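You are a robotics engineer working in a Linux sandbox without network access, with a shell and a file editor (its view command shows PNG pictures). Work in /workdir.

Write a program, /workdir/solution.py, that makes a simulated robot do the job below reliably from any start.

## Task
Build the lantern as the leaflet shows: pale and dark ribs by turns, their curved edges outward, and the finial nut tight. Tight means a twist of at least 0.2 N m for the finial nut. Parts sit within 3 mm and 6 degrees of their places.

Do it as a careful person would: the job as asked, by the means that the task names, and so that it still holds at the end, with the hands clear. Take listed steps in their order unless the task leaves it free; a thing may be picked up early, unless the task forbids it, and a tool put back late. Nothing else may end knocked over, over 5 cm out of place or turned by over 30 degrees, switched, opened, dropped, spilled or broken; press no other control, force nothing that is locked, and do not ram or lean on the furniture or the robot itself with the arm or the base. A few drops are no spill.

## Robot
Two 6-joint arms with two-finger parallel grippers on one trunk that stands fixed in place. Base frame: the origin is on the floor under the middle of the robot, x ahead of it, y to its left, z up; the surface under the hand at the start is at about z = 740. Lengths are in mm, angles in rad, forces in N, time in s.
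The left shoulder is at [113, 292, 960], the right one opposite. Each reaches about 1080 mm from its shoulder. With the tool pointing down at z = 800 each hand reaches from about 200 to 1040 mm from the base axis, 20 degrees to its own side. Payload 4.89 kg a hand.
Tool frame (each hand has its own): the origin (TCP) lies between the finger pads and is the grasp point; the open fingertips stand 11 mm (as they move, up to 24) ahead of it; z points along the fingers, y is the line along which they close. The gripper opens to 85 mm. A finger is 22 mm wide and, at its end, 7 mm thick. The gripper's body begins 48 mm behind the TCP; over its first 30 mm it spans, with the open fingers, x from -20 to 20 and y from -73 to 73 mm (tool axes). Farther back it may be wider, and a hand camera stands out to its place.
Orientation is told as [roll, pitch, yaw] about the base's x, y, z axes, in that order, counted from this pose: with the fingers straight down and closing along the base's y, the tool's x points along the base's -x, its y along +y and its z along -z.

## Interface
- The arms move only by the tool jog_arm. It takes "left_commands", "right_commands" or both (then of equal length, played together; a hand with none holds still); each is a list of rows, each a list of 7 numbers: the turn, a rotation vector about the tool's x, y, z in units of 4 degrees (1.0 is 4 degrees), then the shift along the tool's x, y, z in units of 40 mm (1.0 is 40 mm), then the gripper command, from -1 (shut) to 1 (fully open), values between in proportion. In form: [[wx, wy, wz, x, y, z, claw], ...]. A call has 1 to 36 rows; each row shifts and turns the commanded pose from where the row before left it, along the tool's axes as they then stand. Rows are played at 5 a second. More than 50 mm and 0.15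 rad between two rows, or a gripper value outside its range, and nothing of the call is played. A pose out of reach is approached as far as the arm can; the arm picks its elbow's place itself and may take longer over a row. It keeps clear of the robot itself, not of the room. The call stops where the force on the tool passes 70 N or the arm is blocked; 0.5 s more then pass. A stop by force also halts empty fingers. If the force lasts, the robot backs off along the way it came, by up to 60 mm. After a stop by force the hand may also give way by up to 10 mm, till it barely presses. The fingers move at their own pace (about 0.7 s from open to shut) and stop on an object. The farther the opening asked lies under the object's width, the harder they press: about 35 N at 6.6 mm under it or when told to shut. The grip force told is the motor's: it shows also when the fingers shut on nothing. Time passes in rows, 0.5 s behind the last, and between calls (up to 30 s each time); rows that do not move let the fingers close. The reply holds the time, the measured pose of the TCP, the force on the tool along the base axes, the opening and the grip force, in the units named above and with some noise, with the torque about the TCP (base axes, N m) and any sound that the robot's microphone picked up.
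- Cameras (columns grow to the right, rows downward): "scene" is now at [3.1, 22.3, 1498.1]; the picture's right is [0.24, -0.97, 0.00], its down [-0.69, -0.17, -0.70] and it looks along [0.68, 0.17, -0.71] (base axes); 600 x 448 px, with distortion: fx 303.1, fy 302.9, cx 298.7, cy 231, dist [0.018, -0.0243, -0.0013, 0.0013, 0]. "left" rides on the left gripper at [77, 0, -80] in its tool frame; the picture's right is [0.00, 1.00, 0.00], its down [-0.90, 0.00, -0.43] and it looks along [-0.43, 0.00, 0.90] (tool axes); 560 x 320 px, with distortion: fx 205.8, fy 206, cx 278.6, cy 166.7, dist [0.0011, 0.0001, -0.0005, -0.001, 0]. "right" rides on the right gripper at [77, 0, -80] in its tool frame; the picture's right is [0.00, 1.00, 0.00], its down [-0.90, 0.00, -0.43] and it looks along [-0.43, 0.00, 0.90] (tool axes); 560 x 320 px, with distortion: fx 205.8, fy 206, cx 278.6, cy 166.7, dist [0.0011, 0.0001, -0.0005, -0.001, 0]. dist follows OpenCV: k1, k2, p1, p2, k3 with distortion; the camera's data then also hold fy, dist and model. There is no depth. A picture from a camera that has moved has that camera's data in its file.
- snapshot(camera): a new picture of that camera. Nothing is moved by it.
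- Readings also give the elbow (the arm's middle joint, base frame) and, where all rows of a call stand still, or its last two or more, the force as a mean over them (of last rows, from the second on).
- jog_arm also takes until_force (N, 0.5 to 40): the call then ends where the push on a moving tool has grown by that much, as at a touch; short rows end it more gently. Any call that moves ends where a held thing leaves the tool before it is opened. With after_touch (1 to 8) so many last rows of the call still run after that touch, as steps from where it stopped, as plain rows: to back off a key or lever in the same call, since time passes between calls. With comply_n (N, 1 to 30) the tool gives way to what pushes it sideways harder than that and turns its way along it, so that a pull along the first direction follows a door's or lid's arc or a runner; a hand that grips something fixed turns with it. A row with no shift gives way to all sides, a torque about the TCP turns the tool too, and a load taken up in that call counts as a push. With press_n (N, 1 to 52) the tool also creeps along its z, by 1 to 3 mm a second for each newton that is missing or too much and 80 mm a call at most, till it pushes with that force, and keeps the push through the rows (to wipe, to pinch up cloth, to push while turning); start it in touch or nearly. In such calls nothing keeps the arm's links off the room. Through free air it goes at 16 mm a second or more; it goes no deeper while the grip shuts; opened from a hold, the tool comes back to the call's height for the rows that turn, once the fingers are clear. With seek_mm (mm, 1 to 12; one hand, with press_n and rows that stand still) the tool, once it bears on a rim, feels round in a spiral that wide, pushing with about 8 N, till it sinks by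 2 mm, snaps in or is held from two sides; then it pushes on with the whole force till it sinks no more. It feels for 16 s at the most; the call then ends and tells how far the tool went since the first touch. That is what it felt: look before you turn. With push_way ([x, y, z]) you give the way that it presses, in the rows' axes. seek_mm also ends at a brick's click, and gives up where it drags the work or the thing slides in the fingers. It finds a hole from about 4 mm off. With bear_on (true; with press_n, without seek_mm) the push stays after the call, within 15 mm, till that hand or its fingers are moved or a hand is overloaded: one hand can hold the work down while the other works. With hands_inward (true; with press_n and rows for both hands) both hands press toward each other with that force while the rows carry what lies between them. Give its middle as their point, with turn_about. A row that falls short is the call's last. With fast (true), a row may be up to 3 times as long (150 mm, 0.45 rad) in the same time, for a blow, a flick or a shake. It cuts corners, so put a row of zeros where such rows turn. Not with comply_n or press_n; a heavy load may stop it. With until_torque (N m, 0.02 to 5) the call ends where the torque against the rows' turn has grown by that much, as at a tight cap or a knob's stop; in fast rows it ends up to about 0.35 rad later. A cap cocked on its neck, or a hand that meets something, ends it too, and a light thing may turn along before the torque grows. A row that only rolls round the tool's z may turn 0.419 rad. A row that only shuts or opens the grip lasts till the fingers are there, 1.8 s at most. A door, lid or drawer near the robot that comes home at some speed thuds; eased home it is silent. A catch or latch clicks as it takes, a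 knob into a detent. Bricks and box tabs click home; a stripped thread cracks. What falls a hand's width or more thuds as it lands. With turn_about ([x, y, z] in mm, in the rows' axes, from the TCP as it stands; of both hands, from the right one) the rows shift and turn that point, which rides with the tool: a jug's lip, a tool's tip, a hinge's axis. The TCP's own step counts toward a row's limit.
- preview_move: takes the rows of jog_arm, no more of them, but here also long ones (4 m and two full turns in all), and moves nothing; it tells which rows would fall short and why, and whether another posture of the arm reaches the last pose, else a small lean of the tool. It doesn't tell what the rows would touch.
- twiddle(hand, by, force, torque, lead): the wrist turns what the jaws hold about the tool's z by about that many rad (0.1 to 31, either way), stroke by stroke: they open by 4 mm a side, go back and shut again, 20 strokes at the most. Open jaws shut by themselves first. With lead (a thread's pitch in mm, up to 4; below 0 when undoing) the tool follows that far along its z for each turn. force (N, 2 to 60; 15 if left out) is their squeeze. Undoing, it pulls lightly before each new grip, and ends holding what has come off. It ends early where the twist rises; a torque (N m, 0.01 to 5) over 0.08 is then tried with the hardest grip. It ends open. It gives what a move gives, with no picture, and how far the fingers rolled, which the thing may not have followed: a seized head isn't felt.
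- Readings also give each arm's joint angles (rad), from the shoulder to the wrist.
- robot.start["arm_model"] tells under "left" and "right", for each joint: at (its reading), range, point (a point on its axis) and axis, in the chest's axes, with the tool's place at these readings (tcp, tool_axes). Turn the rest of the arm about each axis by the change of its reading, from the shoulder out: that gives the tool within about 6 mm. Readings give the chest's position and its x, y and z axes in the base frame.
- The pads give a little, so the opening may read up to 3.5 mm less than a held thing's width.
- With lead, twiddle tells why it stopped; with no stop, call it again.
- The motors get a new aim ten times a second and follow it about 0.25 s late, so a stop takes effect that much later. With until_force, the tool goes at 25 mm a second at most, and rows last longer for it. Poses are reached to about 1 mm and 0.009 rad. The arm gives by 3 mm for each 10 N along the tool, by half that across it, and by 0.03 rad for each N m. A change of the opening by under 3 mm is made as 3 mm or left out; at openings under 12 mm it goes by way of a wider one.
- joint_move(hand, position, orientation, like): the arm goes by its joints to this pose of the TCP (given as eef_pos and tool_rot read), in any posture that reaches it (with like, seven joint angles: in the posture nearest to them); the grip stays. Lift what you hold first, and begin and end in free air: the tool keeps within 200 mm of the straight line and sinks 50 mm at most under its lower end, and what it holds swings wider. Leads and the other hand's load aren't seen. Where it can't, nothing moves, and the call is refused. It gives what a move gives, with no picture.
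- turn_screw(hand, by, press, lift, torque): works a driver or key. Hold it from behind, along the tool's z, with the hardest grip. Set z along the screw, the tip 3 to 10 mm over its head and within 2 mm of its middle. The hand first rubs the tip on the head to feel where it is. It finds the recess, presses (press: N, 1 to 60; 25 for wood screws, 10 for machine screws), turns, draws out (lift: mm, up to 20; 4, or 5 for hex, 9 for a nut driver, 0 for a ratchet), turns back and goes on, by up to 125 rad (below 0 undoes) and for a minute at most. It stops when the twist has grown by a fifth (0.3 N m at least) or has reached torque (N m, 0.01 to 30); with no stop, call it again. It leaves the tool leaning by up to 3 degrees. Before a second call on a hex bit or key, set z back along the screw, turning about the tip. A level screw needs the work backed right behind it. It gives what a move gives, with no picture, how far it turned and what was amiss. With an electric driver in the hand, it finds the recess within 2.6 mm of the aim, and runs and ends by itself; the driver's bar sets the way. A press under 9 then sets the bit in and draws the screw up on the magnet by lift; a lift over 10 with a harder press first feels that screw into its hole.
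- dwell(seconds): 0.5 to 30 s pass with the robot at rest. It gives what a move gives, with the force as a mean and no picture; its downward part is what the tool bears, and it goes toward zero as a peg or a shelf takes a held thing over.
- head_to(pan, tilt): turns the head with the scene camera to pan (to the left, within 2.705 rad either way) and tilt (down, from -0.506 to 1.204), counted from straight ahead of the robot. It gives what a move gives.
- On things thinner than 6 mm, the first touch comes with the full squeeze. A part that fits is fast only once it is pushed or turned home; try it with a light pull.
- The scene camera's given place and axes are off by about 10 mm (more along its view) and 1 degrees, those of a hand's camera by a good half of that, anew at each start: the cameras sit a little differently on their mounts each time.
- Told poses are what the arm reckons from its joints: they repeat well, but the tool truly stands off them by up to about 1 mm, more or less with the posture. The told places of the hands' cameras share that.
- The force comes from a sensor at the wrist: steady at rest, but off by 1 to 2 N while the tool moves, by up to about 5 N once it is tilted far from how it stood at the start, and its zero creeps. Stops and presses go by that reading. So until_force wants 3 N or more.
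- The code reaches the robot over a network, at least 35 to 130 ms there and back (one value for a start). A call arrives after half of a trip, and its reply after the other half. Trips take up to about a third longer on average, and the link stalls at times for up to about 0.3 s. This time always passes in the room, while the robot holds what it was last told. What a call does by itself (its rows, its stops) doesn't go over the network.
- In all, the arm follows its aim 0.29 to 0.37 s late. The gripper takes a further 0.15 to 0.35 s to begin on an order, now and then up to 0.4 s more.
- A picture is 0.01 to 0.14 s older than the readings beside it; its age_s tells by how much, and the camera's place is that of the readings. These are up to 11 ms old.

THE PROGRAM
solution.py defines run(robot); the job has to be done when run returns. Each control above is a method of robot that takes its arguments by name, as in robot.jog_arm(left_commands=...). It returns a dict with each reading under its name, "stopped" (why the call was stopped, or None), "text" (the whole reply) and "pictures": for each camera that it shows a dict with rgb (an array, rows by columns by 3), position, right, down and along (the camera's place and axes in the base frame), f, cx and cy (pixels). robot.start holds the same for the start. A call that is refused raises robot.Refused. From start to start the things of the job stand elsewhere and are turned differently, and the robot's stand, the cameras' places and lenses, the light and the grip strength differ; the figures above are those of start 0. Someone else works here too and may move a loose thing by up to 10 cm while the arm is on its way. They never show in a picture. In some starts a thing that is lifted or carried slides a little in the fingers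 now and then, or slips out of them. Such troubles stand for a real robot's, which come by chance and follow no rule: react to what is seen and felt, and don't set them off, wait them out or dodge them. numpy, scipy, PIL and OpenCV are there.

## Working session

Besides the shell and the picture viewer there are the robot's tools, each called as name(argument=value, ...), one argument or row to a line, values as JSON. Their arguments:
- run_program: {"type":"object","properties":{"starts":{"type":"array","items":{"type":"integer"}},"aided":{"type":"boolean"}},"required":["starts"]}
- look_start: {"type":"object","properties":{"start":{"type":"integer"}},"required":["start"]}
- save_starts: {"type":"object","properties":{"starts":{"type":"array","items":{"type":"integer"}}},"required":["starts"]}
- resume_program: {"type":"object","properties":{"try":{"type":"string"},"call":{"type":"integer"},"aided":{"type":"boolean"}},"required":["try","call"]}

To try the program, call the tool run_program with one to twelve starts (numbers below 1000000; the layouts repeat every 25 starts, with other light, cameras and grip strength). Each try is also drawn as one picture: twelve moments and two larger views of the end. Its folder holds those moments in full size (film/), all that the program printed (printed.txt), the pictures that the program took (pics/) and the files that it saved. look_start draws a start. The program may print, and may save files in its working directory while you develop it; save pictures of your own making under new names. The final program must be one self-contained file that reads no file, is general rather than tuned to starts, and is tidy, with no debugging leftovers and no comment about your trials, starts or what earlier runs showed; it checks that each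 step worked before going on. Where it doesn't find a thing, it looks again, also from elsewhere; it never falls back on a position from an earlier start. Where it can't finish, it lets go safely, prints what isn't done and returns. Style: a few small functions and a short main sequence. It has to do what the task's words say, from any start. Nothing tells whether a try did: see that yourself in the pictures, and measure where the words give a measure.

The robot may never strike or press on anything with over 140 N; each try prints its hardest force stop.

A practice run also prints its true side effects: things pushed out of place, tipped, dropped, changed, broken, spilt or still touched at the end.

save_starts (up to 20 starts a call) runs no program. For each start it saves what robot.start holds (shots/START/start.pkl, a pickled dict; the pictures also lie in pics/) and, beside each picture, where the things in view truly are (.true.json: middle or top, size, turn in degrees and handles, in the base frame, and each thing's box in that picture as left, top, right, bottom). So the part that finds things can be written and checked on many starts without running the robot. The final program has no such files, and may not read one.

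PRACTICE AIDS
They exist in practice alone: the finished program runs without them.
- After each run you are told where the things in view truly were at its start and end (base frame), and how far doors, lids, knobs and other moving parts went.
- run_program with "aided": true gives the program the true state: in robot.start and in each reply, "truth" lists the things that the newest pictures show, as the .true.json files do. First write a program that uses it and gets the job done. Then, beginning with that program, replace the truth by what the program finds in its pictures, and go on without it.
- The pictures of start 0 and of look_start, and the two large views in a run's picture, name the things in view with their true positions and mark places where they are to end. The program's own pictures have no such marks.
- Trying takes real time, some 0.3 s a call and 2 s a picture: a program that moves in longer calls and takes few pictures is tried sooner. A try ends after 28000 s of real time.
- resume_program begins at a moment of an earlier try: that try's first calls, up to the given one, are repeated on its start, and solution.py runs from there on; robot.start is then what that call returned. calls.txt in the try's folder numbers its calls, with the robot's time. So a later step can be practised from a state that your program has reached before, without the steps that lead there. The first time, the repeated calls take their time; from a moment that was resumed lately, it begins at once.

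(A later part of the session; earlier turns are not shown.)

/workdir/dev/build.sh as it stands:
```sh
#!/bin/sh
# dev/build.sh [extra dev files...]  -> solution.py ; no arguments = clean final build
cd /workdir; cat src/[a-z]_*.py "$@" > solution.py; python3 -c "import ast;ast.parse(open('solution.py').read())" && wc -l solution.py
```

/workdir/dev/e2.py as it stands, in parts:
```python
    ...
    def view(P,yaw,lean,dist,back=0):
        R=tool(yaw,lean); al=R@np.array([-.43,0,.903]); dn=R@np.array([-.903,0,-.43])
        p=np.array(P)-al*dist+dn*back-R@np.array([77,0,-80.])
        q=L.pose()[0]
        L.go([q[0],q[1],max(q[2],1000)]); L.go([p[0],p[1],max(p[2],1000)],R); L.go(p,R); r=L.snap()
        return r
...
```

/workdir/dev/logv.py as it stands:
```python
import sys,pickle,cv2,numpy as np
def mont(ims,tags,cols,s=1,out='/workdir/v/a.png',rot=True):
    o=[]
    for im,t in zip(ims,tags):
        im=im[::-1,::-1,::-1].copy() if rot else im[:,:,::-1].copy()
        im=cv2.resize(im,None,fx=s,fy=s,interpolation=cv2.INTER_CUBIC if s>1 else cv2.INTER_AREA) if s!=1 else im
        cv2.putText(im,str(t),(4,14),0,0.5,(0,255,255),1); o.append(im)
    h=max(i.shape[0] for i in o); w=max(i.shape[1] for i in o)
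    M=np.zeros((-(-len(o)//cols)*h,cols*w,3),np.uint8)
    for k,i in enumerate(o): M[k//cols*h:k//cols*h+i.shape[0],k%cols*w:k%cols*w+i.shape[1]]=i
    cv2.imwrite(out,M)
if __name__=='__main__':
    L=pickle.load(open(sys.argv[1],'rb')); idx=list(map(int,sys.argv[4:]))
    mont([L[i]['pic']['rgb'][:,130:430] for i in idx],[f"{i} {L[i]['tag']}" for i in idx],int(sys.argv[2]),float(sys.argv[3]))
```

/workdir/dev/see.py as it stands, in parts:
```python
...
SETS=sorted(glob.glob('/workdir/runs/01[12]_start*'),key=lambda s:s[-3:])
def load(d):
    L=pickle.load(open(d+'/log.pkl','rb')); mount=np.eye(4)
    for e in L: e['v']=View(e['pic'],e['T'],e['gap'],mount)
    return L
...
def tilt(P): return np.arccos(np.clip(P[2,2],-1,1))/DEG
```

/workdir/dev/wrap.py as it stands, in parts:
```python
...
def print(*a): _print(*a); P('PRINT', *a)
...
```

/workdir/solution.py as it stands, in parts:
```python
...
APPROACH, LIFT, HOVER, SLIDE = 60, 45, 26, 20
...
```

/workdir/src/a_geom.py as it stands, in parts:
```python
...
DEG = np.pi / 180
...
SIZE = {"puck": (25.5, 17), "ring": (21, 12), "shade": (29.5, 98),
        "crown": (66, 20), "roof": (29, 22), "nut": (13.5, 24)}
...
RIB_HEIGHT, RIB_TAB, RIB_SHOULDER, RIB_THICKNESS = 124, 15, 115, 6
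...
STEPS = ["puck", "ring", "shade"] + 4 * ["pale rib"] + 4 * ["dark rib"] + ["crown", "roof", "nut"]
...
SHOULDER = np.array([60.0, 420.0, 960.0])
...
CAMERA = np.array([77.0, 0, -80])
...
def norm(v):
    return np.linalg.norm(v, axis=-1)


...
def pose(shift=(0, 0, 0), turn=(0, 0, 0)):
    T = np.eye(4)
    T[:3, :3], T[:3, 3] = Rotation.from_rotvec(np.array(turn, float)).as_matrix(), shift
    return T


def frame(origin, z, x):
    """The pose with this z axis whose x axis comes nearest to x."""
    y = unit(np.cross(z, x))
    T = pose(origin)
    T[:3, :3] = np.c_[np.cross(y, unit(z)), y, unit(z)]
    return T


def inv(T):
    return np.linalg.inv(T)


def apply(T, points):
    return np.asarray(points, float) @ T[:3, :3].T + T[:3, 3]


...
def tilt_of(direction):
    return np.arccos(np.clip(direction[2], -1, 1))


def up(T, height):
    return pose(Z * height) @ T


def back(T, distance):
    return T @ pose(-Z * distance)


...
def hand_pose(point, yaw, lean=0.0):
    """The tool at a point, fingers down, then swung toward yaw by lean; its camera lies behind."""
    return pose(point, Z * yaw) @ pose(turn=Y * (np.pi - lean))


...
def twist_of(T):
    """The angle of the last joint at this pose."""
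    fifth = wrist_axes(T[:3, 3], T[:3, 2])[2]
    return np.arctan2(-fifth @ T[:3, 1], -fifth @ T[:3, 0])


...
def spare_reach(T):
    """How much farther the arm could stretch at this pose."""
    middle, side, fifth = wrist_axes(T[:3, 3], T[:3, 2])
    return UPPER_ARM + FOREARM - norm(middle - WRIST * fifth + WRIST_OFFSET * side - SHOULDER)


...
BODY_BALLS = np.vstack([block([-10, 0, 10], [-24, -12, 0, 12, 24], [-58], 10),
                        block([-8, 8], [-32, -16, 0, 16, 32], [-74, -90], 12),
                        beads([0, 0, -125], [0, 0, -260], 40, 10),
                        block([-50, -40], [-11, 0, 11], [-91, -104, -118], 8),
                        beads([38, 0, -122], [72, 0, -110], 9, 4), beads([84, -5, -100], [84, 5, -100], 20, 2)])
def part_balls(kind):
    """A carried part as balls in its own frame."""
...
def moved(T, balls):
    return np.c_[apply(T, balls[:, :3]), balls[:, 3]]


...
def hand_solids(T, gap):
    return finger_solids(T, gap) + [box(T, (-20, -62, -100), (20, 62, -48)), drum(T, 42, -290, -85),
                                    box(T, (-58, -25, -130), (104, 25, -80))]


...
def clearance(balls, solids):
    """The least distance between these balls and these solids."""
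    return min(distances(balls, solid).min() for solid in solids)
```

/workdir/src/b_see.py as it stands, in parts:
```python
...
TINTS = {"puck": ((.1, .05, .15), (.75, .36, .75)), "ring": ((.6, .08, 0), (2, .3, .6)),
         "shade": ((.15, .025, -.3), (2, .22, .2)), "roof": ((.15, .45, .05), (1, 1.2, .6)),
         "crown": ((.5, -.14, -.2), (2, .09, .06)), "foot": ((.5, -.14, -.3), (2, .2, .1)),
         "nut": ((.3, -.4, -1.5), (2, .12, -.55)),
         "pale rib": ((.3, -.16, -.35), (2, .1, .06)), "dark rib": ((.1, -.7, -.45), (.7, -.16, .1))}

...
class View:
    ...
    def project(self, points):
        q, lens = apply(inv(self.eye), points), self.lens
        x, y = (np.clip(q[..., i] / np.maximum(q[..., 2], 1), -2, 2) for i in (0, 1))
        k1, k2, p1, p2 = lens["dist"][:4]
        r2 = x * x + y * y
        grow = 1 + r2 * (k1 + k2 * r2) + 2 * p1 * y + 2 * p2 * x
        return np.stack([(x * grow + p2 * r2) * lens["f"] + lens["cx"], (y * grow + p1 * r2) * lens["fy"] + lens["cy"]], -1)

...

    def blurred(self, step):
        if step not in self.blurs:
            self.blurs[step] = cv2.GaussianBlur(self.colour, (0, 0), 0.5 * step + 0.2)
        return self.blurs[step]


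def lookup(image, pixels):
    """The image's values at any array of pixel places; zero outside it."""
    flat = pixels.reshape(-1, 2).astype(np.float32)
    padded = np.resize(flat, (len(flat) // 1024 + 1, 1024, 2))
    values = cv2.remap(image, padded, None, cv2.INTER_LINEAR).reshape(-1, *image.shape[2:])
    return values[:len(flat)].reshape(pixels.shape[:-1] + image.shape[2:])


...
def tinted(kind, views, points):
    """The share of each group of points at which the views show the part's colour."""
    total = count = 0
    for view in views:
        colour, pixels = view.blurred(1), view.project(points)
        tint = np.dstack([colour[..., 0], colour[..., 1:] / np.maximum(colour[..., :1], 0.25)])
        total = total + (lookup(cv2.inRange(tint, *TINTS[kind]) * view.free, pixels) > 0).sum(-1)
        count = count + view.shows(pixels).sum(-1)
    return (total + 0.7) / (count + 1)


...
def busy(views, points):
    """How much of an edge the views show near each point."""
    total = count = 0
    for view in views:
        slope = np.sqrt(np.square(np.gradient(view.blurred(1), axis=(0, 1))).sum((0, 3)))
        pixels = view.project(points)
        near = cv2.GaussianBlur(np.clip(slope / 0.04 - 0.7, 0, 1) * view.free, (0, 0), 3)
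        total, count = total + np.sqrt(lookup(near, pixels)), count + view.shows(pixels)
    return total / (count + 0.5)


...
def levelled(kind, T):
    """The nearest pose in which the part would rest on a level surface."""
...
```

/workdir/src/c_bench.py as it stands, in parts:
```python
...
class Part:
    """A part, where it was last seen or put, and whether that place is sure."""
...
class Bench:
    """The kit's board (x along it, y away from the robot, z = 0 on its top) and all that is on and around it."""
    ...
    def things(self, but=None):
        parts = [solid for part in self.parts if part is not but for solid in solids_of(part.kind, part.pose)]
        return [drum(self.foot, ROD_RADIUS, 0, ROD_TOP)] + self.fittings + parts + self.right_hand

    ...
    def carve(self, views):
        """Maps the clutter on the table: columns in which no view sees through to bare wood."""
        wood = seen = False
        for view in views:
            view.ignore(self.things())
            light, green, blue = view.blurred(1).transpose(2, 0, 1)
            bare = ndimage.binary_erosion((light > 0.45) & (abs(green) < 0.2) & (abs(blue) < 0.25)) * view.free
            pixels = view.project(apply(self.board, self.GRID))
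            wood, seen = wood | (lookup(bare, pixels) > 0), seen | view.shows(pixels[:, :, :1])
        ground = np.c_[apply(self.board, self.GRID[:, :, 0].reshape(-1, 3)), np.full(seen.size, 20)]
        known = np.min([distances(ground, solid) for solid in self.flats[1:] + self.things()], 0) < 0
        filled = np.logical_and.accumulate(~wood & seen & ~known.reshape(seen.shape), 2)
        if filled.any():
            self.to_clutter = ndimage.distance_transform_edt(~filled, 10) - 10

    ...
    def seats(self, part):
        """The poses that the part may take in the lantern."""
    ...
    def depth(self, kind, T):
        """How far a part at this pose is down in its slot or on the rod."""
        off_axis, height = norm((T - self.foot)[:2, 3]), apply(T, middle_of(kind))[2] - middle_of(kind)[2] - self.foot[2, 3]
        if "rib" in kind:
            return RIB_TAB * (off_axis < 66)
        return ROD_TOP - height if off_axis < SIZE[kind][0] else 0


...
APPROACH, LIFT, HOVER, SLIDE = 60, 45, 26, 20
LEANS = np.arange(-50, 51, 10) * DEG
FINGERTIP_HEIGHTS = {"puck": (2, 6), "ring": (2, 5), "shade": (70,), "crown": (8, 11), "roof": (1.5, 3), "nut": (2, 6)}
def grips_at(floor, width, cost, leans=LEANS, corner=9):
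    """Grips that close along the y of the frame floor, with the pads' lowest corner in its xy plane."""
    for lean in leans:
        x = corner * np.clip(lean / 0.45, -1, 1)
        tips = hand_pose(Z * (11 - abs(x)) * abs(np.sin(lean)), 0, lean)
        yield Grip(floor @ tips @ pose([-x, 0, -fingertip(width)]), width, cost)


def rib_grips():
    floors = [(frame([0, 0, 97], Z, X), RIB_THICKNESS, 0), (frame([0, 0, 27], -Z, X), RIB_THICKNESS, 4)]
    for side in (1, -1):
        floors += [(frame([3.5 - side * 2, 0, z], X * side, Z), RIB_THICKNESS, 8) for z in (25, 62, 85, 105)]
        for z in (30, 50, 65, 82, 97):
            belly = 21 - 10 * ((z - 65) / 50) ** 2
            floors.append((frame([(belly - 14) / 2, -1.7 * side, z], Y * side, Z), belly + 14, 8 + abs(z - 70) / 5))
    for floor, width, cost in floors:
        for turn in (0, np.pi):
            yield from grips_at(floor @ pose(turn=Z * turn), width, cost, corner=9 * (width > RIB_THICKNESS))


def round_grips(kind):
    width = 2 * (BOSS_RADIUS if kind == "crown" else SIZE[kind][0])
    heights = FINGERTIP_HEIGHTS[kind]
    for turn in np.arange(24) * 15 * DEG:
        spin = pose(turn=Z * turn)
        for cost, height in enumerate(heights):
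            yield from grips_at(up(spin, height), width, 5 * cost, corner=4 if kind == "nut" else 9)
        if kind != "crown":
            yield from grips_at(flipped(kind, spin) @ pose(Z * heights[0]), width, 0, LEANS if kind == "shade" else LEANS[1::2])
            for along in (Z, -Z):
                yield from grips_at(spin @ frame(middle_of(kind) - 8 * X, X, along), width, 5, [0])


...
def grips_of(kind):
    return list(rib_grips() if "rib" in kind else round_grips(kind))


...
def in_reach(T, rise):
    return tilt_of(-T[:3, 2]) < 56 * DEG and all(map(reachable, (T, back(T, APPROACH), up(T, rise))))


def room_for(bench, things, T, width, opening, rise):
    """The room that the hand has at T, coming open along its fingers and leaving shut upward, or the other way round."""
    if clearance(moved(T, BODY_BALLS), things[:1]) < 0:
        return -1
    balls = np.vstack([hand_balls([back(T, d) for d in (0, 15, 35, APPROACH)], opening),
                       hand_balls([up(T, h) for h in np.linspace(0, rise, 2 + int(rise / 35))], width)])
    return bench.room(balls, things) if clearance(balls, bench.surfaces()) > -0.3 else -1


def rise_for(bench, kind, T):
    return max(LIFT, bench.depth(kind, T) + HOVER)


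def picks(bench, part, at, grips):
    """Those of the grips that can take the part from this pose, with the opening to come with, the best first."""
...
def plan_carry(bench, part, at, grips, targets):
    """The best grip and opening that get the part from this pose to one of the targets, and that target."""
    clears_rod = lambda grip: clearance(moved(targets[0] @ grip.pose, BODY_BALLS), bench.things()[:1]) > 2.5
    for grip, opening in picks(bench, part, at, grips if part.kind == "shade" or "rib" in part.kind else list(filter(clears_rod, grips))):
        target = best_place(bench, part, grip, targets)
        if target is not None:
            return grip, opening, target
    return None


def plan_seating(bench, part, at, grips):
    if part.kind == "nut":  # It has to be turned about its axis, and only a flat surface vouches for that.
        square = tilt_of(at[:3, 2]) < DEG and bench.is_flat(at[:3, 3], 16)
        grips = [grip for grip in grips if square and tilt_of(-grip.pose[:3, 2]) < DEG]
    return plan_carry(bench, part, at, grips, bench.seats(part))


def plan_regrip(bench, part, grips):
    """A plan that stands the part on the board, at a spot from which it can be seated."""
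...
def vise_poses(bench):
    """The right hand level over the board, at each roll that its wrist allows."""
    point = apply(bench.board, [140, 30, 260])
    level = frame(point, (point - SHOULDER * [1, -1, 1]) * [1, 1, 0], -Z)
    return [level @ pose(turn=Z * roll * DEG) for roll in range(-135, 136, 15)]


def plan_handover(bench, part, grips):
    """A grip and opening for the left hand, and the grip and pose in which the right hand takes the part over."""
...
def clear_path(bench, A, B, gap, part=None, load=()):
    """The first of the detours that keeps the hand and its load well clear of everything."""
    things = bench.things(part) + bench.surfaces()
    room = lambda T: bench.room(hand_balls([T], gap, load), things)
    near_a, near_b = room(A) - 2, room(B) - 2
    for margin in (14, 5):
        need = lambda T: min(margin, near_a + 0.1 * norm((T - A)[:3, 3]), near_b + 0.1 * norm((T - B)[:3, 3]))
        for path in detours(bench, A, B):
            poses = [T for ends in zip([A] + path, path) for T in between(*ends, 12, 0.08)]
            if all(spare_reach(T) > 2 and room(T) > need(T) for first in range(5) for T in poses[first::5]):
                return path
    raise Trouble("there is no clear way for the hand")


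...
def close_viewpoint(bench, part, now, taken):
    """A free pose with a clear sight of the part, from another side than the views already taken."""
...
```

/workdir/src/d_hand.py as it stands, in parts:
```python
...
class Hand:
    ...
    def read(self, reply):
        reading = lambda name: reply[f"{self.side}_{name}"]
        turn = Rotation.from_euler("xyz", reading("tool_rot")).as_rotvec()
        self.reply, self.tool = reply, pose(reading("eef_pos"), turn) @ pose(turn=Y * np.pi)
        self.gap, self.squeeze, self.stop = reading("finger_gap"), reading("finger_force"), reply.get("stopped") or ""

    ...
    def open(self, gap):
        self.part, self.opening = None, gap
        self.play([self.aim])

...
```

```bash
cd /workdir/dev; cat > p1.py <<'E'
from see import *
def load_bench(n):
    s=pickle.load(open('/tmp/bench_%s.pkl'%n,'rb')); b=Bench(s['board']); b.to_clutter=s['clutter']
    b.parts=[Part(k,levelled(k,P) if (k=='nut' or min(tilt(P),180-tilt(P))<3) else P) for k,P in s['parts']]; return b
def loadof(part,grip,T):
    balls = moved(inv(grip.pose), part_balls(part.kind)); return [balls, moved(pose(-SLIDE * T[2, :3]), balls)]
def dry(bench,log):
    now=hand_pose([700,200,1080],0)
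    for kind in STEPS:
        part=max([p for p in bench.parts if p.kind==kind and not p.mounted],key=lambda p:norm(p.middle-SHOULDER))
        t0=time.time(); s=kind.split()[0][:4]
        for it in range(3):
            if not 'rib' in kind:
                V=[]
                for _ in range(2):
                    T=close_viewpoint(bench,part,now,V); clear_path(bench,now,T,60); now=T
                    V.append(type('V',(),dict(eye=pose(apply(T,CAMERA))))())
            plan=plan_seating(bench,part,part.pose,grips_of(kind))
            direct=bool(plan)
            plan=plan or plan_regrip(bench,part,grips_of(kind))
            if not plan:
                h=plan_handover(bench,part,grips_of(kind)); s+=' HANDOVER' if h else ' NONE'
                if not h: part.pose=bench.seats(part)[0]; break
                bench.right_hand=hand_solids(R:=max(vise_poses(bench), key=lambda V: (V @ inv(h[2].pose))[2, 2]),h[2].width); part.pose=R@inv(h[2].pose); continue
            grip,op,target=plan; A=part.pose@grip.pose
            clear_path(bench,now,back(A,APPROACH),op); bench.right_hand=[]
            A=up(A,rise_for(bench,kind,part.pose)); B=up(target,bench.depth(kind,target)+HOVER)@grip.pose
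            path=clear_path(bench,A,B,grip.width,part,loadof(part,grip,B))
            s+=' %s%.0f/%.0f^%.0f'%('' if direct else 'STAGE',tilt_of(-A[:3,2])/DEG,tilt_of(-(target@grip.pose)[:3,2])/DEG,max(T[2,3] for T in path)-max(A[2,3],B[2,3]))+('*' if len(path)==4 else '')
            part.pose=target; now=back(target@grip.pose,APPROACH)
            if direct: break
        part.mounted=True; dt=time.time()-t0
        log.append(s+('(%.0fs)'%dt if dt>3 else ''))
if __name__=='__main__':
  for d in SETS[int(sys.argv[1])::2]:
    log=[]
    try: dry(load_bench(d[-3:]),log)
    except Trouble as e: log.append('TROUBLE '+str(e))
    print(d[-3:],' | '.join(log))
E
(python3 p1.py 0 > /tmp/o0 2>&1 & python3 p1.py 1 > /tmp/o1 2>&1; wait); cat /tmp/o0 /tmp/o1
```

```text
100 puck 40/40^25 | ring 30/30^25 | shad 30/30^25 | pale 10/10^0 | pale 0/0^0 | pale 0/0^0 | pale 0/0^0 | dark 0/0^25 | dark 0/0^0* | dark 0/0^0 | dark 0/0^0* | crow 0/0^25 | roof 3/10^25 | nut 0/0^25
102 puck 40/40^25 | ring 30/30^25 | shad 43/50^25 | pale 10/10^25 | pale 0/0^0 | pale 0/0^0 | pale 0/0^0 | dark 0/0^25 | dark 0/0^25* | dark 0/0^0 | dark 0/0^0* | crow 2/10^25 | roof 3/20^25 | nut STAGE0/0^-19 0/0^25
105 puck 40/40^25 | ring 16/30^25 | shad 30/30^25 | pale HANDOVER 0/0^-231 | pale 0/0^0 | pale 0/0^25 | pale 0/0^0* | dark 10/10^0 | dark 0/0^0* | dark 0/0^0 | dark 0/0^0* | crow 0/0^25 | roof 26/40^25 | nut 0/0^25
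107 puck 40/40^25 | ring 10/30^25 | shad 30/30^25 | pale HANDOVER 0/0^-231 | pale 0/0^0 | pale 0/0^0 | pale 0/0^0* | dark 10/10^0 | dark 0/0^0* | dark 0/0^0 | dark 0/0^0* | crow 4/10^25 | roof 27/40^25 | nut 0/0^25
112 TROUBLE there is no clear way for the hand
114 puck 28/40^25 | ring 30/30^25 | shad 16/30^25 | pale 0/0^0 | pale 0/0^0 | pale 0/0^25 | pale 0/0^0 | dark 0/0^0 | dark 0/0^0* | dark 0/0^25 | dark 0/0^25* | crow 0/0^25 | roof 0/0^25 | nut 0/0^25
118 puck 40/40^25 | ring 17/30^25 | shad 42/50^25 | pale 10/10^0 | pale 0/0^0 | pale 0/0^0 | pale 0/0^0 | dark 0/0^0 | dark 0/0^0* | dark 0/0^0 | dark 0/0^0* | crow 3/10^25 | roof 1/10^25 | nut 0/0^25
121 puck 40/40^25 | ring 10/30^25 | shad 30/30^25 | pale 10/10^0 | pale 0/0^0 | pale 0/0^0 | pale 0/0^0 | dark 0/0^0 | dark 0/0^0* | dark 0/0^0 | dark 0/0^0* | crow 0/0^25 | roof 20/20^25 | nut 0/0^0
101 puck 40/40^25 | ring 30/30^25 | shad 30/30^25 | pale 10/10^0 | pale 0/0^0 | pale 0/0^0 | pale 0/0^0 | dark 0/0^0 | dark 0/0^0* | dark 0/0^0 | dark 0/0^0* | crow 0/0^25 | roof 0/0^25 | nut STAGE0/0^-11 0/0^25
104 puck 40/40^25 | ring 13/30^25 | shad 30/30^25 | pale 10/10^0 | pale 0/0^0 | pale 0/0^0 | pale 0/0^0 | dark 0/0^0 | dark 0/0^0* | dark 0/0^0 | dark 0/0^0* | crow 4/10^25 | roof 2/10^25 | nut STAGE0/0^-18 0/0^25
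106 puck 36/50^25 | ring 15/30^25 | shad 41/50^25 | pale 10/10^0 | pale 0/0^0 | pale 0/0^0 | pale 0/0^0 | dark 0/0^0 | dark 0/0^0* | dark 0/0^0 | dark 0/0^0* | crow 0/0^25 | roof 0/0^25 | nut STAGE0/0^-20 0/0^25
108 puck 40/40^25 | ring 12/30^25 | shad 40/40^25 | pale 10/10^0 | pale 0/0^0 | pale 0/0^0 | pale 0/0^0 | dark 0/0^0 | dark 0/0^25* | dark 0/0^0 | dark 0/0^25* | crow 3/10^25 | roof 0/0^25 | nut 0/0^25
113 puck 33/40^25 | ring 12/30^25 | shad 40/40^25 | pale HANDOVER 0/0^-231 | pale 0/0^0 | pale 0/0^0 | pale 0/0^0* | dark 10/10^0 | dark 0/0^0* | dark 0/0^0 | dark 0/0^0* | crow 4/10^25 | roof 0/0^0 | nut STAGE0/0^-19 0/0^25
117 puck 40/40^25 | ring 3/30^25 | shad 30/30^25 | pale 10/10^0 | pale 0/0^0 | pale 0/0^0 | pale 0/0^0 | dark 0/0^0 | dark 0/0^0* | dark 0/0^0 | dark 0/0^0* | crow 0/0^25 | roof 2/10^25 | nut 0/0^25
120 puck 40/40^25 | ring 11/30^25 | shad 30/30^25 | pale 10/10^25 | pale 0/0^0 | pale 0/0^25 | pale 0/0^25 | dark 0/0^0 | dark 0/0^25* | dark 0/0^25 | dark 0/0^0* | crow 3/10^25 | roof 6/20^25 | nut 0/0^25
123 puck 40/40^25 | ring 40/40^25 | shad 30/30^25 | pale 10/10^0 | pale 0/0^25 | pale 0/0^0 | pale 0/0^0 | dark 0/0^0 | dark 0/0^0* | dark 0/0^0 | dark 0/0^0* | crow 3/10^25 | roof 20/20^25 | nut 0/0^25
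```

```bash
cd /workdir/dev; cat > s7.py <<'E'
from p1 import *
import traceback
b=load_bench('105')
for k in ('puck','ring','shade'):
    p=[p for p in b.parts if p.kind==k][0]; p.pose=b.seats(p)[0]
part=max([p for p in b.parts if 'rib' in p.kind],key=lambda p:norm(p.middle-SHOULDER)); print(part.middle)
for z in (97,103):
  for turn in (0,np.pi):
    for g in grips_at(frame([0,0,z],Z,X)@pose(turn=Z*turn),6,0,np.arange(-30,31,5)*DEG,0):
        T=part.pose@g.pose
        if spare_reach(T)<0: continue
        print(z,round(turn),'lean',round(tilt_of(-T[:3,2])/DEG),'spare',[round(spare_reach(x)) for x in (T,up(T,25),up(T,45),back(T,60))],'twist %.1f'%twist_of(T),[(round(room_for(b,b.things(part),s@g.pose,6,20,41),1),round(twist_of(s@g.pose),1)) for s in b.seats(part)])
b=load_bench('112')
try: dry(b,[])
except Trouble as e:
    tb=e.__traceback__
    while tb.tb_next: tb=tb.tb_next
    l=tb.tb_frame.f_locals; print(l['A'],l['B'],l['near_a'],l['near_b'],spare_reach(l['A']),spare_reach(l['B']),l['gap'],l['part'])
E
python3 s7.py | sed 's/np.float64//g'
```

```text
[1018.21  431.1   814.28]
97 0 lean 15 spare [4, 0, -4, 3] twist 0.7 [((6.4), (-1.7)), ((6.4), (-0.1)), ((6.4), (1.5)), ((6.4), (3.1))]
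97 0 lean 20 spare [19, 15, 12, 22] twist 0.7 [((0.6), (-1.7)), ((0.6), (-0.1)), ((0.6), (1.6)), ((0.6), (3.1))]
97 0 lean 25 spare [33, 30, 26, 41] twist 0.7 [(-1, (-1.7)), (-1, (-0.1)), (-1, (1.6)), (-1, (3.1))]
97 0 lean 30 spare [46, 43, 40, 58] twist 0.7 [(-1, (-1.8)), (-1, (-0.1)), (-1, (1.6)), (-1, (3.1))]
97 3 lean 30 spare [46, 43, 40, 58] twist -2.5 [(-1, (1.4)), (-1, (3.1)), (-1, (-1.5)), (-1, (-0.0))]
97 3 lean 25 spare [33, 30, 26, 41] twist -2.5 [(-1, (1.4)), (-1, (3.1)), (-1, (-1.5)), (-1, (-0.0))]
97 3 lean 20 spare [19, 15, 12, 22] twist -2.5 [((0.6), (1.5)), ((0.6), (3.1)), ((0.6), (-1.6)), ((0.6), (-0.0))]
97 3 lean 15 spare [4, 0, -4, 3] twist -2.5 [((6.4), (1.5)), ((6.4), (3.1)), ((6.4), (-1.6)), ((6.4), (-0.0))]
103 0 lean 15 spare [3, -1, -5, 2] twist 0.7 [((7.3), (-1.7)), ((7.3), (-0.1)), ((7.3), (1.5)), ((7.3), (3.1))]
103 0 lean 20 spare [18, 14, 10, 21] twist 0.7 [((4.8), (-1.7)), ((4.8), (-0.1)), ((4.8), (1.6)), ((4.8), (3.1))]
103 0 lean 25 spare [33, 29, 25, 39] twist 0.7 [(-1, (-1.7)), (-1, (-0.1)), (-1, (1.6)), (-1, (3.1))]
103 0 lean 30 spare [46, 42, 39, 56] twist 0.7 [(-1, (-1.8)), (-1, (-0.1)), (-1, (1.6)), (-1, (3.1))]
103 3 lean 30 spare [46, 42, 39, 56] twist -2.5 [(-1, (1.4)), (-1, (3.1)), (-1, (-1.5)), (-1, (-0.0))]
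103 3 lean 25 spare [33, 29, 25, 39] twist -2.5 [(-1, (1.4)), (-1, (3.1)), (-1, (-1.5)), (-1, (-0.0))]
103 3 lean 20 spare [18, 14, 10, 21] twist -2.5 [((4.8), (1.5)), ((4.8), (3.1)), ((4.8), (-1.6)), ((4.8), (-0.0))]
103 3 lean 15 spare [3, -1, -5, 2] twist -2.5 [((7.3), (1.5)), ((7.3), (3.1)), ((7.3), (-1.6)), ((7.3), (-0.0))]
[[ -0.28   0.9    0.34 982.64]
 [  0.58   0.44  -0.69 503.24]
 [ -0.77  -0.    -0.64 819.51]
 [  0.     0.     0.     1.  ]] [[ -0.62  -0.26   0.74 719.02]
 [ -0.17   0.97   0.2  287.57]
 [ -0.77   0.    -0.64 981.2 ]
 [  0.     0.     0.     1.  ]] 2.6839643164583666 16.02379604162854 49.67197124579479 376.84736186231913 51.0 <see.Part object at 0x7ff7d2ac24d0>
```

```bash
cd /workdir; python3 - <<'E'
def sub(f,a,b):
    s=open(f).read(); assert s.count(a)==1,(f,a,s.count(a)); open(f,'w').write(s.replace(a,b))
c='src/c_bench.py'
sub(c,'''    floors = [(frame([0, 0, 97], Z, X), RIB_THICKNESS, 0), (frame([0, 0, 27], -Z, X), RIB_THICKNESS, 4)]
''','''    floors = [(frame([0, 0, z], Z * way, X), RIB_THICKNESS, cost) for z, way, cost in ((97, 1, 0), (103, 1, 3), (27, -1, 4))]
''')
sub(c,'LEANS = np.arange(-50, 51, 10) * DEG','LEANS = np.arange(-50, 51, 5) * DEG')
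sub(c,'LEANS if kind == "shade" else LEANS[1::2])','LEANS if kind == "shade" else LEANS[2::4])')
sub(c,'for margin in (14, 5):','for margin in (14, 6, 2):')
E
cd dev; (python3 p1.py 0 > /tmp/o0 2>&1 & python3 p1.py 1 > /tmp/o1 2>&1; wait); cat /tmp/o0 /tmp/o1; cd ..; dev/build.sh dev/wrap.py
```

```text
100 puck 35/35^25 | ring 25/25^25 | shad 30/30^25 | pale 10/10^0 | pale 0/0^0 | pale 5/5^0* | pale 0/0^0 | dark 0/0^25 | dark 0/0^0* | dark 0/0^0 | dark 0/0^0* | crow 0/0^25 | roof 2/15^25 | nut 0/0^25
102 puck 35/35^25 | ring 25/25^25 | shad 43/50^25 | pale 10/10^25 | pale 0/0^0* | pale 5/5^0* | pale 0/0^0* | dark 0/0^25 | dark 0/0^25* | dark 0/0^0* | dark 0/0^25* | crow 2/10^25 | roof 3/15^25 | nut STAGE0/0^-19 0/0^25
105 puck 35/35^25 | ring 11/25^25 | shad 30/30^25 | pale 20/20^0 | pale 0/0^0 | pale 0/0^25 | pale 0/0^0 | dark 10/10^0 | dark 0/0^0* | dark 0/0^0 | dark 0/0^0* | crow 0/0^25 | roof 24/35^25 | nut 0/0^25
107 puck 35/35^25 | ring 6/25^25 | shad 30/30^25 | pale HANDOVER 0/0^-231 | pale 0/0^0 | pale 5/5^0* | pale 0/0^0* | dark 10/10^0 | dark 0/0^0* | dark 0/0^0 | dark 0/0^0* | crow 3/5^25 | roof 24/35^25 | nut 0/0^25
112 puck 50/50^0(3s) | ring 25/25^25 | shad 30/30^25 | pale 10/10^0 | pale 0/0^0 | pale 5/5^0* | pale 0/0^0 | dark 0/0^0 | dark 0/0^0* | dark 0/0^0 | dark 0/0^0* | crow 0/0^25 | roof 0/0^25 | nut 0/0^25
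114 puck 24/35^25 | ring 25/25^25 | shad 16/30^25 | pale 0/0^25 | pale 0/0^25 | pale 5/5^0* | pale 0/0^25 | dark 0/0^25 | dark 0/0^25* | dark 0/0^25 | dark 0/0^25* | crow 0/0^25 | roof 0/0^25 | nut 0/0^25
118 puck 35/35^25 | ring 9/25^25 | shad 37/45^25 | pale 10/10^0 | pale 0/0^0 | pale 5/5^0* | pale 0/0^0 | dark 0/0^0* | dark 0/0^25* | dark 0/0^0* | dark 0/0^0* | crow 2/5^25 | roof 1/10^25 | nut 0/0^25
121 puck 35/35^25 | ring 2/25^25 | shad 30/30^25 | pale 10/10^0 | pale 0/0^25 | pale 5/5^25 | pale 0/0^25 | dark 0/0^25 | dark 0/0^25* | dark 0/0^25 | dark 0/0^0* | crow 0/0^25 | roof 15/15^0*(3s) | nut 0/0^0*
101 puck 35/35^25 | ring 25/25^25 | shad 30/30^25 | pale 10/10^0 | pale 0/0^0 | pale 0/0^0 | pale 0/0^0 | dark 0/0^0 | dark 0/0^0* | dark 0/0^0 | dark 0/0^0* | crow 0/0^25 | roof 0/0^25 | nut STAGE0/0^-11 0/0^25
104 puck 35/35^25 | ring 8/25^25 | shad 30/30^25 | pale 10/10^0 | pale 0/0^0 | pale 5/5^0* | pale 0/0^0 | dark 0/0^0 | dark 0/0^0* | dark 0/0^0 | dark 0/0^0* | crow 1/5^25 | roof 2/10^25 | nut STAGE0/0^-18 0/0^25
106 puck 26/35^25 | ring 6/25^25 | shad 41/50^25 | pale 10/10^0 | pale 0/0^0 | pale 5/5^0* | pale 0/0^0 | dark 0/0^0* | dark 0/0^0* | dark 0/0^0 | dark 0/0^0* | crow 0/0^25 | roof 0/0^25 | nut STAGE0/0^-20 0/0^25
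108 puck 35/35^25 | ring 8/25^25 | shad 35/35^25 | pale 10/10^0 | pale 0/0^25 | pale 0/0^25 | pale 0/0^25 | dark 0/0^25 | dark 0/0^25* | dark 0/0^25 | dark 0/0^25* | crow 3/10^25 | roof 0/0^25 | nut 0/0^25
113 puck 25/35^25 | ring 7/25^25 | shad 45/45^25 | pale 20/20^0 | pale 0/0^0 | pale 0/0^0 | pale 0/0^0 | dark 10/10^0 | dark 0/0^0* | dark 0/0^0 | dark 0/0^0* | crow 1/5^25 | roof 0/0^0 | nut STAGE0/0^-19 0/0^25
117 puck 35/35^25 | ring 2/25^25 | shad 30/30^25 | pale 10/10^0 | pale 0/0^0 | pale 5/5^0* | pale 0/0^0 | dark 0/0^0 | dark 0/0^0* | dark 0/0^0 | dark 0/0^0* | crow 0/0^25 | roof 4/15^25 | nut 0/0^25
120 puck 35/35^25 | ring 6/25^25 | shad 30/30^25 | pale 10/10^25 | pale 0/0^25 | pale 5/5^25 | pale 0/0^25 | dark 0/0^25 | dark 0/0^25* | dark 0/0^25 | dark 0/0^25* | crow 2/5^25 | roof 6/20^25 | nut 0/0^25
123 puck 35/35^25 | ring 35/35^25 | shad 30/30^25 | pale 10/10^0 | pale 0/0^25 | pale 0/0^0 | pale 0/0^0 | dark 0/0^0 | dark 0/0^0* | dark 0/0^0 | dark 0/0^0* | crow 2/5^25 | roof 15/15^25 | nut 0/0^25
1428 solution.py
```

```bash
cd /workdir/dev; cat > s7.py <<'E'
from p1 import *
b=load_bench('107')
for k in ('puck','ring','shade'):
    p=[p for p in b.parts if p.kind==k][0]; p.pose=b.seats(p)[0]
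part=max([p for p in b.parts if 'rib' in p.kind],key=lambda p:norm(p.middle-SHOULDER)); print(part.middle)
for g,o in picks(b,part,part.pose,grips_of(part.kind)):
    if g.cost<5: print(g.cost,round(tilt_of(-g.pose[:3,2])/DEG),[round(room_for(b,b.things(part),s@g.pose,6,20,41),1) for s in b.seats(part)])
ims=[]
for n in ('107','100','113','121','102','112'):
    b=load_bench(n); h=(b.to_clutter<=-9.9).sum(2); im=cv2.applyColorMap((h*9).clip(0,255).astype(np.uint8),cv2.COLORMAP_JET)[:,:,::-1].copy(); im[h==0]=255
    im=cv2.resize(im.transpose(1,0,2)[::-1],None,fx=4,fy=4,interpolation=0)
    for p in b.parts:
        q=apply(inv(b.board),p.middle); cv2.circle(im,(int((q[0]+505)*.4),int((475-q[1])*.4)),int(.4*SIZE.get(p.kind,(10,))[0]),(0,0,0),1)
    ims.append(im)
mont(ims,('107','100','113','121','102','112'),3,1,rot=False)
E
python3 s7.py | sed 's/np.float64//g'
```

```text
[1018.25  360.37  813.47]
0 25 [-1, -1, -1, -1]
0 30 [-1, -1, -1, -1]
0 35 [-1, -1, -1, -1]
3 25 [-1, -1, -1, -1]
0 40 [-1, -1, -1, -1]
3 30 [-1, -1, -1, -1]
0 25 [-1, -1, -1, -1]
3 35 [-1, -1, -1, -1]
0 30 [-1, -1, -1, -1]
3 40 [-1, -1, -1, -1]
0 35 [-1, -1, -1, -1]
3 45 [-1, -1, -1, -1]
3 25 [-1, -1, -1, -1]
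0 45 [-1, -1, -1, -1]
0 40 [-1, -1, -1, -1]
3 30 [-1, -1, -1, -1]
3 35 [-1, -1, -1, -1]
3 40 [-1, -1, -1, -1]
3 45 [-1, -1, -1, -1]
0 45 [-1, -1, -1, -1]
```

View /workdir/v/a.png

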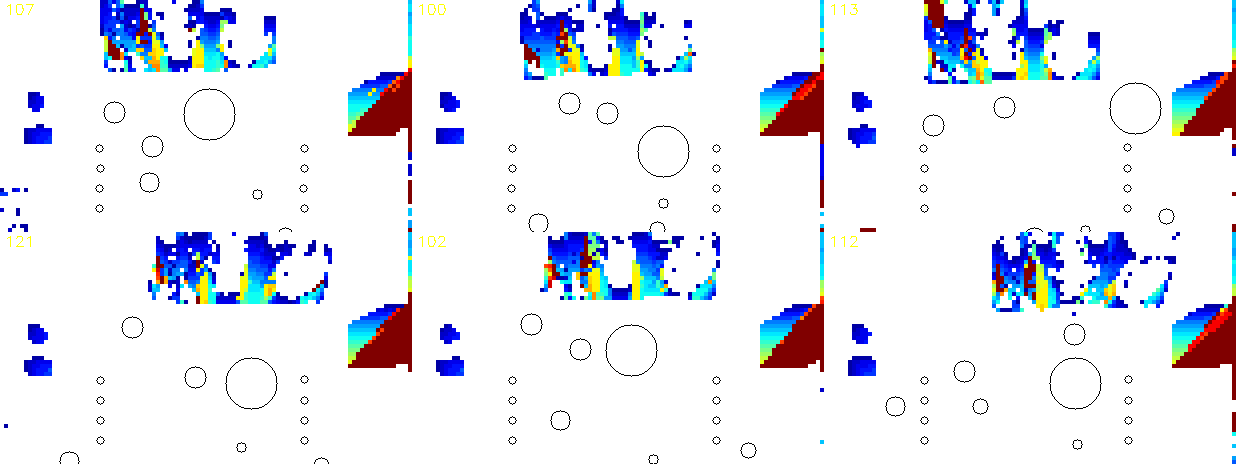

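```bash
cd /workdir; python3 - <<'E'
def sub(f,a,b):
    s=open(f).read(); assert s.count(a)==1,(f,a,s.count(a)); open(f,'w').write(s.replace(a,b))
c='src/c_bench.py'
sub(c,'''    floors = [(frame([0, 0, z], Z * way, X), RIB_THICKNESS, cost) for z, way, cost in ((97, 1, 0), (103, 1, 3), (27, -1, 4))]
''','''    floors = [(frame([x, 0, z], Z * way, X), RIB_THICKNESS, cost)
              for x, z, way, cost in ((0, 97, 1, 0), (9, 98, 1, 2), (11, 103, 1, 5), (0, 27, -1, 4))]
''')
sub(c,'''    clears_rod = lambda grip: clearance(moved(targets[0] @ grip.pose, BODY_BALLS), bench.things()[:1]) > 2.5
    for grip, opening in picks(bench, part, at, grips if part.kind == "shade" or "rib" in part.kind else list(filter(clears_rod, grips))):
''','''    rod, ends = bench.things()[:1], targets[:1] + targets[-1:]
    suits = lambda T: tilt_of(-T[:3, 2]) < MOST_LEAN and clearance(moved(T, BODY_BALLS), rod) > 5.5
    for grip, opening in picks(bench, part, at, [grip for grip in grips if any(suits(T @ grip.pose) for T in ends)]):
''')
sub(c,'''    if clearance(moved(T, BODY_BALLS), things[:1]) < 0:
        return -1
''','')
sub(c,'return tilt_of(-T[:3, 2]) < 56 * DEG and','return tilt_of(-T[:3, 2]) < MOST_LEAN and')
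sub(c,'LEANS = np.arange(-50, 51, 5) * DEG','LEANS, MOST_LEAN = np.arange(-50, 51, 5) * DEG, 56 * DEG')
sub(c,'''            light, green, blue = view.blurred(1).transpose(2, 0, 1)
            bare = ndimage.binary_erosion((light > 0.45) & (abs(green) < 0.2) & (abs(blue) < 0.25)) * view.free
''','''            patches = ndimage.label(ndimage.binary_erosion(view.coloured("wood")))[0]
            bare = (patches > 0) * (np.bincount(patches.ravel())[patches] > 3000) * view.free
''')
b='src/b_see.py'
sub(b,'''    def blurred(self, step):''','''    def coloured(self, kind):
        """The pixels that have the colour of this kind of part."""
        colour = self.blurred(1)
        return cv2.inRange(np.dstack([colour[..., 0], colour[..., 1:] / np.maximum(colour[..., :1], 0.25)]), *TINTS[kind])

    def blurred(self, step):''')
sub(b,'''        colour, pixels = view.blurred(1), view.project(points)
        tint = np.dstack([colour[..., 0], colour[..., 1:] / np.maximum(colour[..., :1], 0.25)])
        total = total + (lookup(cv2.inRange(tint, *TINTS[kind]) * view.free, pixels) > 0).sum(-1)
''','''        pixels = view.project(points)
        total = total + (lookup(view.coloured(kind) * view.free, pixels) > 0).sum(-1)
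''')
sub(b,'''"nut": ((.3, -.4, -1.5), (2, .12, -.55)),
''','''"nut": ((.3, -.4, -1.5), (2, .12, -.55)), "wood": ((.35, -.2, -.35), (2, .1, .12)),
''')
E
cd dev; (python3 s6.py 0 > /tmp/o0 2>&1 & python3 s6.py 1 > /tmp/o1 2>&1; wait); (python3 p1.py 0 > /tmp/o0 2>&1 & python3 p1.py 1 > /tmp/o1 2>&1; wait); cat /tmp/o0 /tmp/o1; python3 s7.py >/dev/null
```

```text
100 puck 40/40^25 | ring 30/30^25 | shad 30/30^25 | pale 10/10^0 | pale 0/0^0 | pale 5/5^0* | pale 0/0^0 | dark 0/0^25 | dark 0/0^0* | dark 0/0^0 | dark 0/0^0* | crow 0/0^25 | roof 2/15^25 | nut 0/0^25
102 puck 40/40^25 | ring 30/30^25 | shad 43/50^25 | pale 10/10^25 | pale 0/0^0* | pale 5/5^0* | pale 0/0^0* | dark 0/0^25 | dark 0/0^25* | dark 0/0^0* | dark 0/0^25* | crow 2/10^25 | roof 3/15^25 | nut STAGE0/0^-19 0/0^25
105 puck 40/40^25 | ring 16/30^25 | shad 30/30^25 | pale 20/20^0 | pale 0/0^0 | pale 0/0^25 | pale 0/0^0 | dark 10/10^0 | dark 0/0^0* | dark 0/0^0 | dark 0/0^0* | crow 0/0^25 | roof 24/35^25 | nut 0/0^25
107 puck 40/40^25 | ring 10/30^25 | shad 30/30^25 | pale 25/25^0 | pale 0/0^0 | pale 5/5^0* | pale 0/0^0 | dark 10/10^0 | dark 0/0^0* | dark 0/0^0 | dark 0/0^0* | crow 3/5^25 | roof 24/35^25 | nut 0/0^25
112 puck 50/50^0 | ring 30/30^25 | shad 30/30^25 | pale 10/10^0 | pale 0/0^0 | pale 5/5^0* | pale 0/0^0 | dark 0/0^0 | dark 0/0^0* | dark 0/0^0 | dark 0/0^0* | crow 0/0^25 | roof 0/0^25 | nut 0/0^25
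114 puck 28/40^25 | ring 30/30^25 | shad 16/30^25 | pale 0/0^25 | pale 0/0^25 | pale 5/5^0* | pale 0/0^25 | dark 0/0^25 | dark 0/0^25* | dark 0/0^25 | dark 0/0^25* | crow 0/0^25 | roof 10/10^0 | nut 0/0^25
118 puck 40/40^25 | ring 17/30^25 | shad 37/45^25 | pale 10/10^0 | pale 0/0^0 | pale 5/5^0* | pale 0/0^0 | dark 0/0^0* | dark 0/0^25* | dark 0/0^0* | dark 0/0^0* | crow 2/5^25 | roof 1/10^25 | nut 0/0^25
121 puck 40/40^25 | ring 10/30^25 | shad 30/30^25 | pale 10/10^0 | pale 0/0^25 | pale 5/5^25 | pale 0/0^25 | dark 0/0^25 | dark 0/0^25* | dark 0/0^25 | dark 0/0^0* | crow 0/0^25 | roof 15/15^0* | nut 0/0^0*
101 puck 40/40^25 | ring 30/30^25 | shad 30/30^25 | pale 10/10^0 | pale 0/0^0 | pale 5/5^0* | pale 0/0^0 | dark 0/0^0 | dark 0/0^0* | dark 0/0^0 | dark 0/0^0* | crow 0/0^25 | roof 0/0^25 | nut STAGE0/0^-11 0/0^25
104 puck 40/40^25 | ring 13/30^25 | shad 30/30^25 | pale 10/10^0 | pale 0/0^0 | pale 5/5^0* | pale 0/0^0 | dark 0/0^0 | dark 0/0^0* | dark 0/0^0 | dark 0/0^0* | crow 1/5^25 | roof 2/10^25 | nut STAGE0/0^-18 0/0^25
106 puck 36/50^25 | ring 15/30^25 | shad 41/50^25 | pale 10/10^0 | pale 0/0^0 | pale 5/5^0* | pale 0/0^0 | dark 0/0^0* | dark 0/0^0* | dark 0/0^0 | dark 0/0^0* | crow 0/0^25 | roof 0/0^25 | nut STAGE0/0^-20 0/0^25
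108 puck 40/40^25 | ring 12/30^25 | shad 35/35^25 | pale 10/10^0 | pale 0/0^25 | pale 5/5^0* | pale 0/0^25 | dark 0/0^25 | dark 0/0^25* | dark 0/0^25 | dark 0/0^25* | crow 3/10^25 | roof 0/0^25 | nut 0/0^25
113 puck 33/40^25 | ring 12/30^25 | shad 45/45^25 | pale 20/20^0 | pale 0/0^0 | pale 0/0^0 | pale 0/0^0 | dark 10/10^0 | dark 0/0^0* | dark 0/0^0 | dark 0/0^0* | crow 2/5^25 | roof 15/15^25 | nut STAGE0/0^-19 0/0^25
117 puck 40/40^25 | ring 3/30^25 | shad 30/30^25 | pale 10/10^0 | pale 0/0^0 | pale 5/5^0* | pale 0/0^0 | dark 0/0^0 | dark 0/0^0* | dark 0/0^0 | dark 0/0^0* | crow 0/0^25 | roof 14/25^25 | nut 0/0^25
120 puck 40/40^25 | ring 11/30^25 | shad 30/30^25 | pale 10/10^25 | pale 0/0^25 | pale 5/5^25 | pale 0/0^25 | dark 0/0^25 | dark 0/0^25* | dark 0/0^25 | dark 0/0^25* | crow 2/5^25 | roof 6/20^25 | nut 0/0^25
123 puck 40/40^25 | ring 40/40^25 | shad 30/30^25 | pale 10/10^0 | pale 0/0^25 | pale 0/0^0 | pale 0/0^0 | dark 0/0^0 | dark 0/0^0* | dark 0/0^0 | dark 0/0^0* | crow 2/5^25 | roof 15/15^25 | nut 0/0^25
```

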